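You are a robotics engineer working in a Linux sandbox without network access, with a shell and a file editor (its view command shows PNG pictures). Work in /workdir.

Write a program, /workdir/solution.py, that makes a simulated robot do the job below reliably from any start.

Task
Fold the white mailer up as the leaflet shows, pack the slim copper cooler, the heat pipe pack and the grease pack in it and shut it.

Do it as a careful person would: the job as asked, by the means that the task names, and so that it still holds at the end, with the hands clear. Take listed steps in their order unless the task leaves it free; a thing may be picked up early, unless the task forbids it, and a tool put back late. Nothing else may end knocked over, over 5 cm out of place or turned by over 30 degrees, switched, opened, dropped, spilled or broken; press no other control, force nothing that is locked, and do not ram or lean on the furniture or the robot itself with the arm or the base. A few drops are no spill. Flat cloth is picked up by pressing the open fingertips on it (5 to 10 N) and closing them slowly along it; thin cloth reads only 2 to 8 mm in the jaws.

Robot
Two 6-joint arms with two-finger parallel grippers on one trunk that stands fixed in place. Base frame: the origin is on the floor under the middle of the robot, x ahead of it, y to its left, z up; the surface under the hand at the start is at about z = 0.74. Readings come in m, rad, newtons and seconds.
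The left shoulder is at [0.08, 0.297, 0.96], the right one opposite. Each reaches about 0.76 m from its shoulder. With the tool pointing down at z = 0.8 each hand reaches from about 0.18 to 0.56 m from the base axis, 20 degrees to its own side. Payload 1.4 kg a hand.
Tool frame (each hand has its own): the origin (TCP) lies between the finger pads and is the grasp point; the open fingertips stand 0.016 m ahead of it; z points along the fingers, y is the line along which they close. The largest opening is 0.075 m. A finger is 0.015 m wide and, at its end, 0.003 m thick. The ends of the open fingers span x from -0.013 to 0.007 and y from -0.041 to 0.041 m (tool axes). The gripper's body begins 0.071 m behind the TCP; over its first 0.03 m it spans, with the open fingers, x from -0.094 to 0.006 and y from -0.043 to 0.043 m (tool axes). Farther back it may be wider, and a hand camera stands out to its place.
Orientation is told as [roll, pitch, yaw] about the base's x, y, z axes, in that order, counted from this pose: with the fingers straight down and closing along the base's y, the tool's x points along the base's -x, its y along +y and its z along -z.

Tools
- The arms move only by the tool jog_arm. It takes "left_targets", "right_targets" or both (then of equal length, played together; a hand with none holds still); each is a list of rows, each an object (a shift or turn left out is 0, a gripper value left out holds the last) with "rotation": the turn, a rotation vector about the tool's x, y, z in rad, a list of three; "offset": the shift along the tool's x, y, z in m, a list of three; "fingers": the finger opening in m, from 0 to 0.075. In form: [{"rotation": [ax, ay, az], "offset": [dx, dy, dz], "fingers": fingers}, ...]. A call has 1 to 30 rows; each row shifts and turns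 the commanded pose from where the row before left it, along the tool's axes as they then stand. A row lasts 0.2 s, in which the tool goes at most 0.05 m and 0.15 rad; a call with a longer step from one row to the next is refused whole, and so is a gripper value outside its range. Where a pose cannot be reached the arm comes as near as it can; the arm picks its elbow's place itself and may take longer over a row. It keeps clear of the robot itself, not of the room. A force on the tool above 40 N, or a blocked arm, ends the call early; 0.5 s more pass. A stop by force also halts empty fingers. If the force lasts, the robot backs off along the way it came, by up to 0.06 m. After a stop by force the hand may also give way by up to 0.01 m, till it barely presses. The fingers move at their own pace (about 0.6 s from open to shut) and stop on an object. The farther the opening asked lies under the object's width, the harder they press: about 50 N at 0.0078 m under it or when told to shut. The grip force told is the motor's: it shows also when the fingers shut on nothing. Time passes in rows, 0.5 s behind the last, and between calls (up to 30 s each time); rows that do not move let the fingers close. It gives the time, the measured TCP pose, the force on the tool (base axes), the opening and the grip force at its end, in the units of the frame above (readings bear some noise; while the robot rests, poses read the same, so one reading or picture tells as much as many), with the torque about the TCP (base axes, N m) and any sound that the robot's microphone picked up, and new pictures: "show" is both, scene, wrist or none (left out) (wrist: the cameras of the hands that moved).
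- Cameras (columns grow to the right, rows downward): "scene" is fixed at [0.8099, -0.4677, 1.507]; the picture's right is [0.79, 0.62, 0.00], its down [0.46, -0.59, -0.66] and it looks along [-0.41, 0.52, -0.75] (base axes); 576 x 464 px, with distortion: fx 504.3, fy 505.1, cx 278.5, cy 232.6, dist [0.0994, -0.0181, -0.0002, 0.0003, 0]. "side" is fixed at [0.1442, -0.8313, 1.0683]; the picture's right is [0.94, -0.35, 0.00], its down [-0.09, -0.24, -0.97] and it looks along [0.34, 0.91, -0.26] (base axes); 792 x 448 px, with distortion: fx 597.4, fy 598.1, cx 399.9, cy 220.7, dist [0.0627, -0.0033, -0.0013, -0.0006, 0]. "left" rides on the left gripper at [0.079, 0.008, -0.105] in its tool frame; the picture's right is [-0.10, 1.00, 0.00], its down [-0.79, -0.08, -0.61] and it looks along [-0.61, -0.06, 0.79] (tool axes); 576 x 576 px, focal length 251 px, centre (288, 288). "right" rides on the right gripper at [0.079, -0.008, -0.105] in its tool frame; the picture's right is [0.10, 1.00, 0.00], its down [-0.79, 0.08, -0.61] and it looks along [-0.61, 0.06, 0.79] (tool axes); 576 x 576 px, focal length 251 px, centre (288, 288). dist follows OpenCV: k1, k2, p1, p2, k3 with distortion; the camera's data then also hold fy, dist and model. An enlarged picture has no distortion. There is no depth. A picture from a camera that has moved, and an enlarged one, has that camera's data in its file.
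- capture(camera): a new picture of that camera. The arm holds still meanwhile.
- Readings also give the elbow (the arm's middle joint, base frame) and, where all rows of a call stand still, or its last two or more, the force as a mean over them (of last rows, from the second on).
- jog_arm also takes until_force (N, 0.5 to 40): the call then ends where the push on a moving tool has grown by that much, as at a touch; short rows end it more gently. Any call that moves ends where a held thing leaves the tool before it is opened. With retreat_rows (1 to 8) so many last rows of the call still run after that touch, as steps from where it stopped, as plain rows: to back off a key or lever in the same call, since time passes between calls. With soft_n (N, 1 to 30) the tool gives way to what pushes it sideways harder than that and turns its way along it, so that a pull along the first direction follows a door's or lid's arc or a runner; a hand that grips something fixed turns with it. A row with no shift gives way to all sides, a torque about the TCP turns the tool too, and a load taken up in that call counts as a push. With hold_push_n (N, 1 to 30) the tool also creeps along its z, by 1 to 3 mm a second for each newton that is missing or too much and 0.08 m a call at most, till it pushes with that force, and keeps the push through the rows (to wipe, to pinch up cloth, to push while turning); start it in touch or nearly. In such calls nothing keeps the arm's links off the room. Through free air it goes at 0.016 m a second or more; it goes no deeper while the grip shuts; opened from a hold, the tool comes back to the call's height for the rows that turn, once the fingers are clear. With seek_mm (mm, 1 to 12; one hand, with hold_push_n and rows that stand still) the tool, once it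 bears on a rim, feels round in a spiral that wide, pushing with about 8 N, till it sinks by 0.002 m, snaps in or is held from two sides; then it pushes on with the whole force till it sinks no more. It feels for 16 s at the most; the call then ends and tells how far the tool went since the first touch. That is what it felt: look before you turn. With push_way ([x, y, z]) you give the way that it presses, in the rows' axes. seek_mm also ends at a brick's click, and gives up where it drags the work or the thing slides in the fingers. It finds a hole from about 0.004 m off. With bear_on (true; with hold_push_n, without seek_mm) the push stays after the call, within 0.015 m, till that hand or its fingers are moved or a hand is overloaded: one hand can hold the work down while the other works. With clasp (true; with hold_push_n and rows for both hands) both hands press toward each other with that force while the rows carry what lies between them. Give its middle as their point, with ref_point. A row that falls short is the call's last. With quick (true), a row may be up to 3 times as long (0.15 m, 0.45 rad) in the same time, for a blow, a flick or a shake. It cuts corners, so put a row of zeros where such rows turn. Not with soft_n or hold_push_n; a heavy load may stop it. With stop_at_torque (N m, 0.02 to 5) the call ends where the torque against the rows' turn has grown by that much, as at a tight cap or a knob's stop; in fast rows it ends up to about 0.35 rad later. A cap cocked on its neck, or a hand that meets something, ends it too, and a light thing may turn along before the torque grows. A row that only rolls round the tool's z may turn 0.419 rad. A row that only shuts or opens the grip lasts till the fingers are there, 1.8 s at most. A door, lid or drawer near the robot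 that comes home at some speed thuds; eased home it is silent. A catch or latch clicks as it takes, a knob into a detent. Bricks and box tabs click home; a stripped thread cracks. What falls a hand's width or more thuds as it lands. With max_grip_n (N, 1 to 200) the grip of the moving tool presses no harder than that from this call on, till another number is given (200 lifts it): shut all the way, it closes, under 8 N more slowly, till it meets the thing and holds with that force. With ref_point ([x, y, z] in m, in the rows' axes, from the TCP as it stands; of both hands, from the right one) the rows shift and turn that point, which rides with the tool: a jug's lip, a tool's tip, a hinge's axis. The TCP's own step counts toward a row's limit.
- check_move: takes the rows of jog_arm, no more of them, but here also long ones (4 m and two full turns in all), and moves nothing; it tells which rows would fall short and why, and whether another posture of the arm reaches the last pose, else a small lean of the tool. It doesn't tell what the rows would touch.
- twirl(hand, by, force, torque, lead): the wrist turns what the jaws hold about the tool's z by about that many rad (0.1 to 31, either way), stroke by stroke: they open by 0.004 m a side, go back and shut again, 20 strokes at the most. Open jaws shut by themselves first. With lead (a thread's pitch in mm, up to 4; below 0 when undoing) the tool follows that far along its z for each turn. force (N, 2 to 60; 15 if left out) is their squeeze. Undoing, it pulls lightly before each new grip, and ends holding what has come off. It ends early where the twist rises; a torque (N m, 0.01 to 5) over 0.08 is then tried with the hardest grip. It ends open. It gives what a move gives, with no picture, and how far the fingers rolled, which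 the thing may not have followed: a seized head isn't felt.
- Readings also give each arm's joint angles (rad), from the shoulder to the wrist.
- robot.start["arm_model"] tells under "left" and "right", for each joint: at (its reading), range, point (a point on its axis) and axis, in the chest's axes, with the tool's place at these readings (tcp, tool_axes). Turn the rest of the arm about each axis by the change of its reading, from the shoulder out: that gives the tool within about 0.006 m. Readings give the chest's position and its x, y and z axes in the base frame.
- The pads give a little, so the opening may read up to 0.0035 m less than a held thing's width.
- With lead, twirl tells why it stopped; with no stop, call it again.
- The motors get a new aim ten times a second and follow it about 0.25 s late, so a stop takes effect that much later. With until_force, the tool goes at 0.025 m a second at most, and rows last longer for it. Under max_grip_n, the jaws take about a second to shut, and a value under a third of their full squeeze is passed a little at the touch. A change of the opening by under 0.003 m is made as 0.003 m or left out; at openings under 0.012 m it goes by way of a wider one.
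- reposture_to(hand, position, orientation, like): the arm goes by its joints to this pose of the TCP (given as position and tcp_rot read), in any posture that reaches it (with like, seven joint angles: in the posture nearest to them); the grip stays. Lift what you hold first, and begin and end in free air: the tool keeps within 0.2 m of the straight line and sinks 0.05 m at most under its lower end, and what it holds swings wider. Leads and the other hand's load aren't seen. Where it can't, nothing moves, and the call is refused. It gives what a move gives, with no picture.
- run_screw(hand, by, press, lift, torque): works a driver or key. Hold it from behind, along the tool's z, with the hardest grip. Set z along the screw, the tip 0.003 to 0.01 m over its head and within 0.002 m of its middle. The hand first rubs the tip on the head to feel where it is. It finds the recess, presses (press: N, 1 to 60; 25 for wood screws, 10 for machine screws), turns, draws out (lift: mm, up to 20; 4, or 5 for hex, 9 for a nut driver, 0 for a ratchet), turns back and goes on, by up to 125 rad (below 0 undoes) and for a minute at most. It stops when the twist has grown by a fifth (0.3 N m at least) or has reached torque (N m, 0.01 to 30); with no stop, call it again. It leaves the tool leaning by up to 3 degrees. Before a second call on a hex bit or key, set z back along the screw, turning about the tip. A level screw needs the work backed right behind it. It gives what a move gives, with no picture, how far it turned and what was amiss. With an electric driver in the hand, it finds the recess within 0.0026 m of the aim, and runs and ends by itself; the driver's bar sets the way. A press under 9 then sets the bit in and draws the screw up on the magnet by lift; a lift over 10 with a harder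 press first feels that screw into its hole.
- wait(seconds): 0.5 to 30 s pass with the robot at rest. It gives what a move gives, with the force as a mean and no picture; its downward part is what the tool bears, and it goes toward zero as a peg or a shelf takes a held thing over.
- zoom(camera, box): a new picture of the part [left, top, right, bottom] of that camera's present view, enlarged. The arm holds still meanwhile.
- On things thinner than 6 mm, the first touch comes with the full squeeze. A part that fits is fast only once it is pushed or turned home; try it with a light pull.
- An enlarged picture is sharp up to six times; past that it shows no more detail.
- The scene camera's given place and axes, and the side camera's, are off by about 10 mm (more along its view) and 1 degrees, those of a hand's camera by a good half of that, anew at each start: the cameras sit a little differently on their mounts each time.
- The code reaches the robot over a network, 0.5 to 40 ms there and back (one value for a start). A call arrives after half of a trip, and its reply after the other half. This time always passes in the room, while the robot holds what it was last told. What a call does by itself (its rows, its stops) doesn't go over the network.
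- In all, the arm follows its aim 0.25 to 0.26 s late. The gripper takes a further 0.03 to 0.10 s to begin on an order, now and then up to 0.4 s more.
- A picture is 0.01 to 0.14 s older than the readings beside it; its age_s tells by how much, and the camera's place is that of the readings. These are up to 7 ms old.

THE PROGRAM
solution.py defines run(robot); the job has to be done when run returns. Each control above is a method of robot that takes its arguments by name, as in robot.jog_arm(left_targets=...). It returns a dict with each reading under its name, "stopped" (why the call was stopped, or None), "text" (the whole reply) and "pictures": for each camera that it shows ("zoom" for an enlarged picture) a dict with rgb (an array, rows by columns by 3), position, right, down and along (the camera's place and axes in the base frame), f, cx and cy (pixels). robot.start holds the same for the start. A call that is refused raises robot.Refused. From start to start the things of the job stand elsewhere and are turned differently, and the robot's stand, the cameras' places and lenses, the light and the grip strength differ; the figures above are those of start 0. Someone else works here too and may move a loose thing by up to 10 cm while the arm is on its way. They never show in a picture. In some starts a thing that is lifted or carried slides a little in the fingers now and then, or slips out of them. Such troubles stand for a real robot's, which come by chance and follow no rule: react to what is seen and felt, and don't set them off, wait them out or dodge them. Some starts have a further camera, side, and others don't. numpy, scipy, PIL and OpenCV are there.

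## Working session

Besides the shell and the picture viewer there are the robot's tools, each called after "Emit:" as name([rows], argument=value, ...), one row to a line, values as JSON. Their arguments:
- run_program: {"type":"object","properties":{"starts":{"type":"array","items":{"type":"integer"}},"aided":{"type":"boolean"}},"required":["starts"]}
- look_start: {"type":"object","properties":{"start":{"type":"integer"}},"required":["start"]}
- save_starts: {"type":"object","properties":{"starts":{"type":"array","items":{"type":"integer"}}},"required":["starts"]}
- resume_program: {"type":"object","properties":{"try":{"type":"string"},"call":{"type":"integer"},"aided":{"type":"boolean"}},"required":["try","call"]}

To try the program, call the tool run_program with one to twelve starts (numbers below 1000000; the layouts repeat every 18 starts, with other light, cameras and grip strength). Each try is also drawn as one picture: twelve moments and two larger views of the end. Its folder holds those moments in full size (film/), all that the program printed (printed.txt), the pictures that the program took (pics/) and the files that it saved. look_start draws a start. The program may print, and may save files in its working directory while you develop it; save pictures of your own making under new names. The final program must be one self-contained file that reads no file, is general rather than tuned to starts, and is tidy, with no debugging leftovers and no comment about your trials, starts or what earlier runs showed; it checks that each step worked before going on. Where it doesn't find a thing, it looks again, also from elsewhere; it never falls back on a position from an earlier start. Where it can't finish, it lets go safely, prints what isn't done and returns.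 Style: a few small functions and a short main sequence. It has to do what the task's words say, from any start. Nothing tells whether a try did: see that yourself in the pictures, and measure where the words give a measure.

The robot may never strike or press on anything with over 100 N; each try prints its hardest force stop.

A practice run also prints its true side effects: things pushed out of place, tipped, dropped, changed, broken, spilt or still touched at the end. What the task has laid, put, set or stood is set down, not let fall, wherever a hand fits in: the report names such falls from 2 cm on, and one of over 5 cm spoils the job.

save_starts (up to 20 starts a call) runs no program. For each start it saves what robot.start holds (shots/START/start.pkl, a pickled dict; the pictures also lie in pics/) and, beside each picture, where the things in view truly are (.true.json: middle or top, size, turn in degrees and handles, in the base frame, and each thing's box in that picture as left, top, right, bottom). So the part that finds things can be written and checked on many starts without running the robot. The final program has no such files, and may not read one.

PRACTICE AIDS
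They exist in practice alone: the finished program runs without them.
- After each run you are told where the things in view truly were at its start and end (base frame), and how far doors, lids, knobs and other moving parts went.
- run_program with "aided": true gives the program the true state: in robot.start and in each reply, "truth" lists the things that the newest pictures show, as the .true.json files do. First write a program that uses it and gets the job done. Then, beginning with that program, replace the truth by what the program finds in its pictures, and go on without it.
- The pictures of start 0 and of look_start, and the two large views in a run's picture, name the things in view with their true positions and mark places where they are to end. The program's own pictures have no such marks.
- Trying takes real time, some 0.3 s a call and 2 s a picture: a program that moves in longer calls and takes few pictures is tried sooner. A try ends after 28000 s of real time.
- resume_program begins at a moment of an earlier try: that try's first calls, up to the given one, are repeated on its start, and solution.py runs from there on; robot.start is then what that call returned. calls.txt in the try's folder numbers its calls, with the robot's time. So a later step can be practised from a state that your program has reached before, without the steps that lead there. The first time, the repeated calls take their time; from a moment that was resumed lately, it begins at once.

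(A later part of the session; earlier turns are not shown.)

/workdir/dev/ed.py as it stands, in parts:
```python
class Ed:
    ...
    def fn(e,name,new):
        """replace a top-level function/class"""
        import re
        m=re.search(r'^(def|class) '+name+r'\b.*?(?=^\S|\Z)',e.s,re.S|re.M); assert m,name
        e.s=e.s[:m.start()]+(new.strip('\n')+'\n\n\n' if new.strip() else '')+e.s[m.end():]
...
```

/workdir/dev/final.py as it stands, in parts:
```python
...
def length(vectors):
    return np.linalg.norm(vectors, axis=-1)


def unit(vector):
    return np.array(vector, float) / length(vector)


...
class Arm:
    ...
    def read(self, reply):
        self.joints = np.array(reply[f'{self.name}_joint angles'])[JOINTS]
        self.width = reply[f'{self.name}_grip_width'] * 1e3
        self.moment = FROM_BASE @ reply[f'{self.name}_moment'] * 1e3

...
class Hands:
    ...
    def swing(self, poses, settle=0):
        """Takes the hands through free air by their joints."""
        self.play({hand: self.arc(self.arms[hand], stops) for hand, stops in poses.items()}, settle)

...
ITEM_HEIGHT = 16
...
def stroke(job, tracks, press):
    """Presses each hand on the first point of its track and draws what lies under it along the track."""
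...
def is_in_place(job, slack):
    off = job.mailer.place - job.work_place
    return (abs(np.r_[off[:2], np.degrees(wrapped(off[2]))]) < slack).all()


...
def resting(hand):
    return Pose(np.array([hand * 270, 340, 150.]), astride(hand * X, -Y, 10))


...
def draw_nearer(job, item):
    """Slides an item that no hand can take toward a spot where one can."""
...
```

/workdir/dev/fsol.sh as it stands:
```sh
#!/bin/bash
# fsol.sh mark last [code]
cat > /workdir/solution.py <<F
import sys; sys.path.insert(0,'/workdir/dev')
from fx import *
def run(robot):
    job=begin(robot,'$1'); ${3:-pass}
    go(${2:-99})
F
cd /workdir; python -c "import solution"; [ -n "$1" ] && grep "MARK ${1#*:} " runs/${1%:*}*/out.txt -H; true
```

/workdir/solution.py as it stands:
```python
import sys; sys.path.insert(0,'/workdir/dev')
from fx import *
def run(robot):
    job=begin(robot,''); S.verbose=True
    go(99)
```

View /workdir/runs/113_start23/film.png

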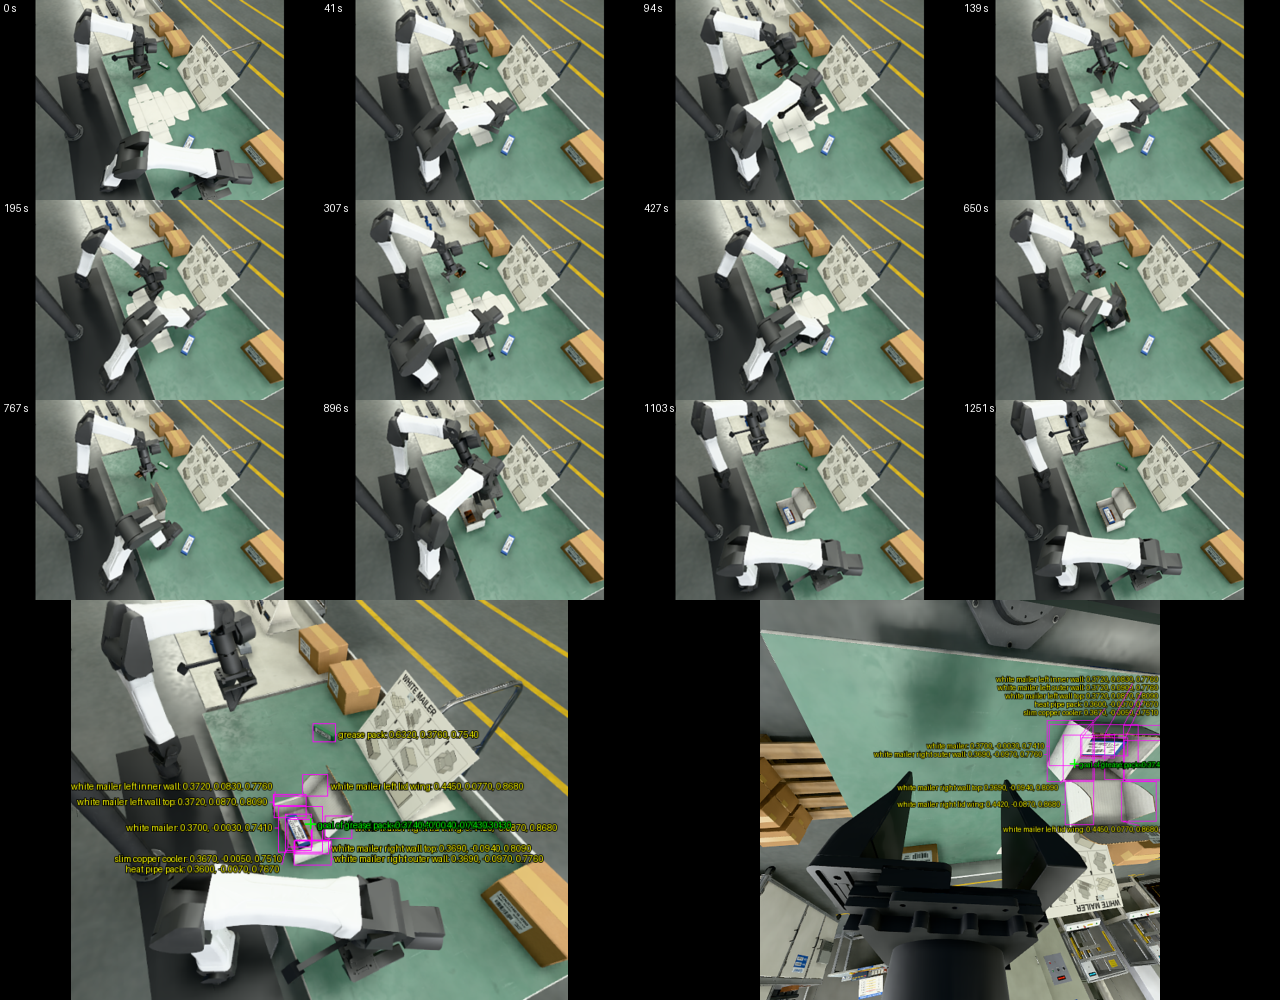

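```bash
cd /workdir/dev; cat ed.py; python - <<'E'
from ed import Ed
with Ed() as e:
    e.fn('draw_nearer','''def draw_nearer(job, item):
    """Slides an item that no hand can take toward a spot where one can. Pressed behind its middle, it doesn't tip."""
    top = np.r_[job.items[item][:2], ITEM_HEIGHT - 1]
    hand = 1 if top[0] > 0 else -1
    way = np.array([hand * 340, 430, top[2]]) - top
    job.swing({-hand: [resting(-hand)]})
    stroke(job, {hand: [top + unit(way) * (min(100, length(way)) * share - 17) for share in (0, .1, .5, 1)]}, 5)
''')
E
./fsol.sh "113_start23:15" 99 "S.verbose=True"; grep "MARK 15" ../runs/113_start23/out.txt
```

```text
class Ed:
    def __enter__(e): e.s=open('/workdir/dev/final.py').read(); return e
    def __call__(e,a,b,n=1):
        assert e.s.count(a)>=1,('missing',a[:80])
        assert n==0 or e.s.count(a)==n,(e.s.count(a),a[:80])
        e.s=e.s.replace(a,b)
    def fn(e,name,new):
        """replace a top-level function/class"""
        import re
        m=re.search(r'^(def|class) '+name+r'\b.*?(?=^\S|\Z)',e.s,re.S|re.M); assert m,name
        e.s=e.s[:m.start()]+(new.strip('\n')+'\n\n\n' if new.strip() else '')+e.s[m.end():]
    def __exit__(e,t,*a):
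        if t is None:
            e.s=e.s.rstrip('\n')+'\n'; open('/workdir/dev/final.py','w').write(e.s); compile(e.s,'final','exec')
            for i,l in enumerate(e.s.split('\n')):
                if len(l)>120: print('LONG',i+1,l)
runs/113_start23/out.txt:--- MARK 15 call 938 t 954 F 12 cpu 82 (pack the heat pipe pack)
--- MARK 15 call 938 t 954 F 12 cpu 82 (pack the heat pipe pack)
```

Emit:
resume_program(try="113_start23", call=938, aided=true)

```text
start 23: the program ran to its end; ended at 1099 s after 169 calls; force stops 0; side effects: none; picture: runs/114_start23/film.png
truly, at the start (base frame, m): white mailer middle [0.392, 0.032, 0.741], turned -93.0 degrees; slim copper cooler middle [0.448, 0.376, 0.748], turned 29.0 degrees; white mailer inside top [0.396, 0.032, 0.743], turned -93.0 degrees; heat pipe pack middle [0.497, -0.26, 0.748], turned 36.0 degrees; grease pack middle [0.65, 0.385, 0.748], turned -63.0 degrees; white mailer left wall top middle [0.4, 0.197, 0.741], turned to 0.0 degrees (shut 90.0, open 0.0); white mailer left front ear middle [0.308, 0.151, 0.741], turned to -0.0 degrees (shut 90.0, open 0.0); white mailer left inner wall middle [0.401, 0.233, 0.741], turned to 0.0 degrees (shut 90.0, open 0.0); white mailer left outer wall middle [0.398, 0.159, 0.741], turned to -0.0 degrees (shut 90.0, open 0.0); white mailer left back ear middle [0.486, 0.143, 0.741], turned to 0.0 degrees (shut 90.0, open 0.0); white mailer front wall middle [0.301, 0.036, 0.741], turned to 0.0 degrees (shut 90.0, open 0.0); white mailer back wall middle [0.482, 0.028, 0.741], turned to -0.0 degrees (shut 90.0, open 0.0); white mailer left lid wing middle [0.576, 0.13, 0.741], turned to 0.0 degrees (shut 90.0, open 0.0); white mailer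 right front ear middle [0.297, -0.079, 0.741], turned to -0.0 degrees (shut 90.0, open 0.0); white mailer lid middle [0.571, 0.023, 0.741], turned to -0.0 degrees (shut 90.0, open 0.0); white mailer right inner wall middle [0.382, -0.169, 0.741], turned to 0.0 degrees (shut 90.0, open 0.0)
truly, at the end (base frame, m): white mailer middle [0.36, -0.007, 0.741], turned -96.0 degrees; slim copper cooler middle [0.357, -0.008, 0.751], turned -97.0 degrees; white mailer inside top [0.364, -0.007, 0.743], turned -96.0 degrees; heat pipe pack middle [0.349, -0.009, 0.767], turned 84.0 degrees; grease pack middle [0.346, -0.003, 0.783], turned -97.0 degrees; white mailer right wall top middle [0.35, -0.096, 0.809], turned to 93.0 degrees (shut 90.0, open 0.0); white mailer left wall top middle [0.37, 0.083, 0.809], turned to 93.7 degrees (shut 90.0, open 0.0); white mailer right lid wing middle [0.352, -0.089, 0.782], turned to 89.5 degrees (shut 90.0, open 0.0); white mailer right outer wall middle [0.35, -0.1, 0.776], turned to 89.6 degrees (shut 90.0, open 0.0); white mailer right front ear middle [0.318, -0.093, 0.774], turned to 89.5 degrees (shut 90.0, open 0.0); white mailer right inner wall middle [0.35, -0.093, 0.776], turned to 86.4 degrees (shut 90.0, open 0.0); white mailer left front ear middle [0.338, 0.086, 0.774], turned to 89.5 degrees (shut 90.0, open 0.0); white mailer left lid wing middle [0.371, 0.074, 0.782], turned to 90.7 degrees (shut 90.0, open 0.0); white mailer left outer wall middle [0.37, 0.086, 0.776], turned to 89.6 degrees (shut 90.0, open 0.0); white mailer right back ear middle [0.381, -0.1, 0.774], turned to 89.5 degrees (shut 90.0, open 0.0); white mailer left inner wall middle [0.37, 0.079, 0.776], turned to 85.7 degrees (shut 90.0, open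 0.0)
truly, parts that move: white mailer left wall top turns from 90 (shut) to 0 (open) degrees: 0 at the start, -0.1 to 98.1 on the way, 93.7 at the end; white mailer left front ear turns from 90 (shut) to 0 (open) degrees: -0 at the start, -72.2 to 149.7 on the way, 89.5 at the end; white mailer left inner wall turns from 90 (shut) to 0 (open) degrees: 0 at the start, 0 to 110.3 on the way, 85.7 at the end; white mailer left outer wall turns from 90 (shut) to 0 (open) degrees: -0 at the start, -0.1 to 90.4 on the way, 89.6 at the end; white mailer left back ear turns from 90 (shut) to 0 (open) degrees: 0 at the start, 0 to 157.2 on the way, 89.5 at the end; white mailer front wall turns from 90 (shut) to 0 (open) degrees: 0 at the start, 0 to 159.4 on the way, 89.4 at the end; white mailer back wall turns from 90 (shut) to 0 (open) degrees: -0 at the start, -0 to 91.1 on the way, 90.9 at the end; white mailer left lid wing turns from 90 (shut) to 0 (open) degrees: 0 at the start, -0.5 to 155.6 on the way, 90.7 at the end
```

```bash
cd /workdir/dev; cut -c1-150 ../runs/114_start23/out.txt | grep -v "^     [LR]" ; head -8 ../runs/114_start23/out.txt | cut -c1-150; python - <<'E'
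import ast,re
s=open('final.py').read(); t=ast.parse(s)
names=[]
for n in ast.walk(t):
    if isinstance(n,(ast.FunctionDef,ast.ClassDef)): names.append(n.name)
for n in t.body:
    if isinstance(n,ast.Assign):
        for x in ast.walk(n.targets[0]):
            if isinstance(x,ast.Name): names.append(x.id)
    if isinstance(n,(ast.Import,ast.ImportFrom)): names+=[a.asname or a.name for a in n.names]
for k in set(names):
    if len(re.findall(r'\b'+k+r'\b',s))<2: print('unused',k)
E
python -m pyflakes final.py 2>&1 | head
```

```text
   find grease v8 s=0.53 [-369.   557.5   28.5] err [-2.  -8.5  0.5]
   find grease v1 s=0.51 [-369.5  563.    28.5] err [-2.5 -3.   0.5]
   find grease v1 s=0.55 [-369.   562.5   28.5] err [-2.  -3.5  0.5]
 n03 t=1027 inspect at [  2.1 367.3  -0.6] err [-0.9 -2.7  0.4]  c=104
   tint area 767
--- MARK 16 call 1027 t 1027 F 14 cpu 6 (pack the grease pack)
 n04 t=1099 inspect at [  5.7 356.4  -5.9] err [-1.3 -3.6  0.1] L=92/85 c=162
--- MARK 17 call 1107 t 1099 F 20 cpu 12 (shut the lid)
DONE
     L [-391.  656.   22.] e [-3.7 -2.4 -0.6] F [-1. -5.  2.] w 0.0 M [ 60. 130. -10.] rot [ 0.1 -0.1  0.4] stroke:931>
     L [-391.  656.   15.] e [-3.9 -3.3  1.2] F [ 0.  2. 10.] w 0.0 M [-260.  -60.  -90.] rot [ 0.3 -0.2  0.4] stroke:933>
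     L [-369.  558.   15.] e [-4.2  7.9  1.7] F [-2.  9.  3.] w 0.0 M [100. 130. -50.] rot [ 2.9  1.  -0.1] stroke:934>
     L [-373.  566.   60.] e [-3.8 -7.1 -4.7] F [ 0. -2. -4.] w 0.0 M [160. -80.  10.] rot [-0.6  0.6  0.1] stroke:937>
     L [-377.  559.  105.] e [-2.1 -3.2 -1.3] F [ 1. -1. -4.] w 0.0 M [ 140. -160.  -10.] rot [ 0.2  0.5 -0.1] rise:815>
   find grease v8 s=0.53 [-369.   557.5   28.5] err [-2.  -8.5  0.5]
     L [-369.  558.   30.] e [ 0.1 -6.9 -6.5] F [  2. -12.   2.] w 51.7 M [100.  60. -40.] rot [-0.7 -0.1 -0.1] lies_still:1043>
   find grease v1 s=0.51 [-369.5  563.    28.5] err [-2.5 -3.   0.5]
unused __getitem__
unused __setitem__
python3.13: No module named pyflakes
```

```bash
cd /workdir/dev; python - <<'E'
from ed import Ed
with Ed() as e:
    e("""        if job.mailer['back'] < 10 and not is_in_place(job, [30, 14, 8]):""",
      """        if max(job.mailer['back'], job.mailer['outer', 1]) < 10 and not is_in_place(job, [30, 14, 8]):""")
E
cp final.py ../solution.py; cp final.py old/final_115.py; cd ..; python -c "import solution"; grep -n "#" solution.py | cut -c1-150
```

```text
26:# ---------------------------------------------------------------------------------------------------------- geometry
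78:# -------------------------------------------------------------------------------------------------------- the mailer
186:# ---------------------------------------------------------------------------------------------------------- the arms
195:# The errors of an arm: its joints' zeros, its base's shift and tilt, its camera's shift and turn.
198:# A pose puts the fingertip that is `finger` off the tool's middle at the point, pushing there with the force.
491:# ------------------------------------------------------------------------------------------------------------ seeing
693:# An item's tint rises from 0 to 1 with its red and blue, as reckoned against those of the mat.
771:# ----------------------------------------------------------------------------------------------------- looking about
773:# Looks of the right hand, mirrored for the left: the fingertip's x, y and z, then lean, tilt and roll.
782:# Balls that enclose the gripper and its camera (tool axes), and the near top corner of the robot's cross beam (y, z).
881:# ------------------------------------------------------------------------------------------------- sliding the blank
999:# --------------------------------------------------------------------------------------------------------- the items
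1146:# ----------------------------------------------------------------------------------------- the front wall and the ears
1315:# ----------------------------------------------------------------------------------------- the back wall and the sides
1468:# ----------------------------------------------------------------------------------------------------------- the lid
1474:# The way in which the lid comes down: its fold, the flap's fold, the finger's gap from the flap and its push.
1600:# ----------------------------------------------------------------------------------------------------------- the job
```

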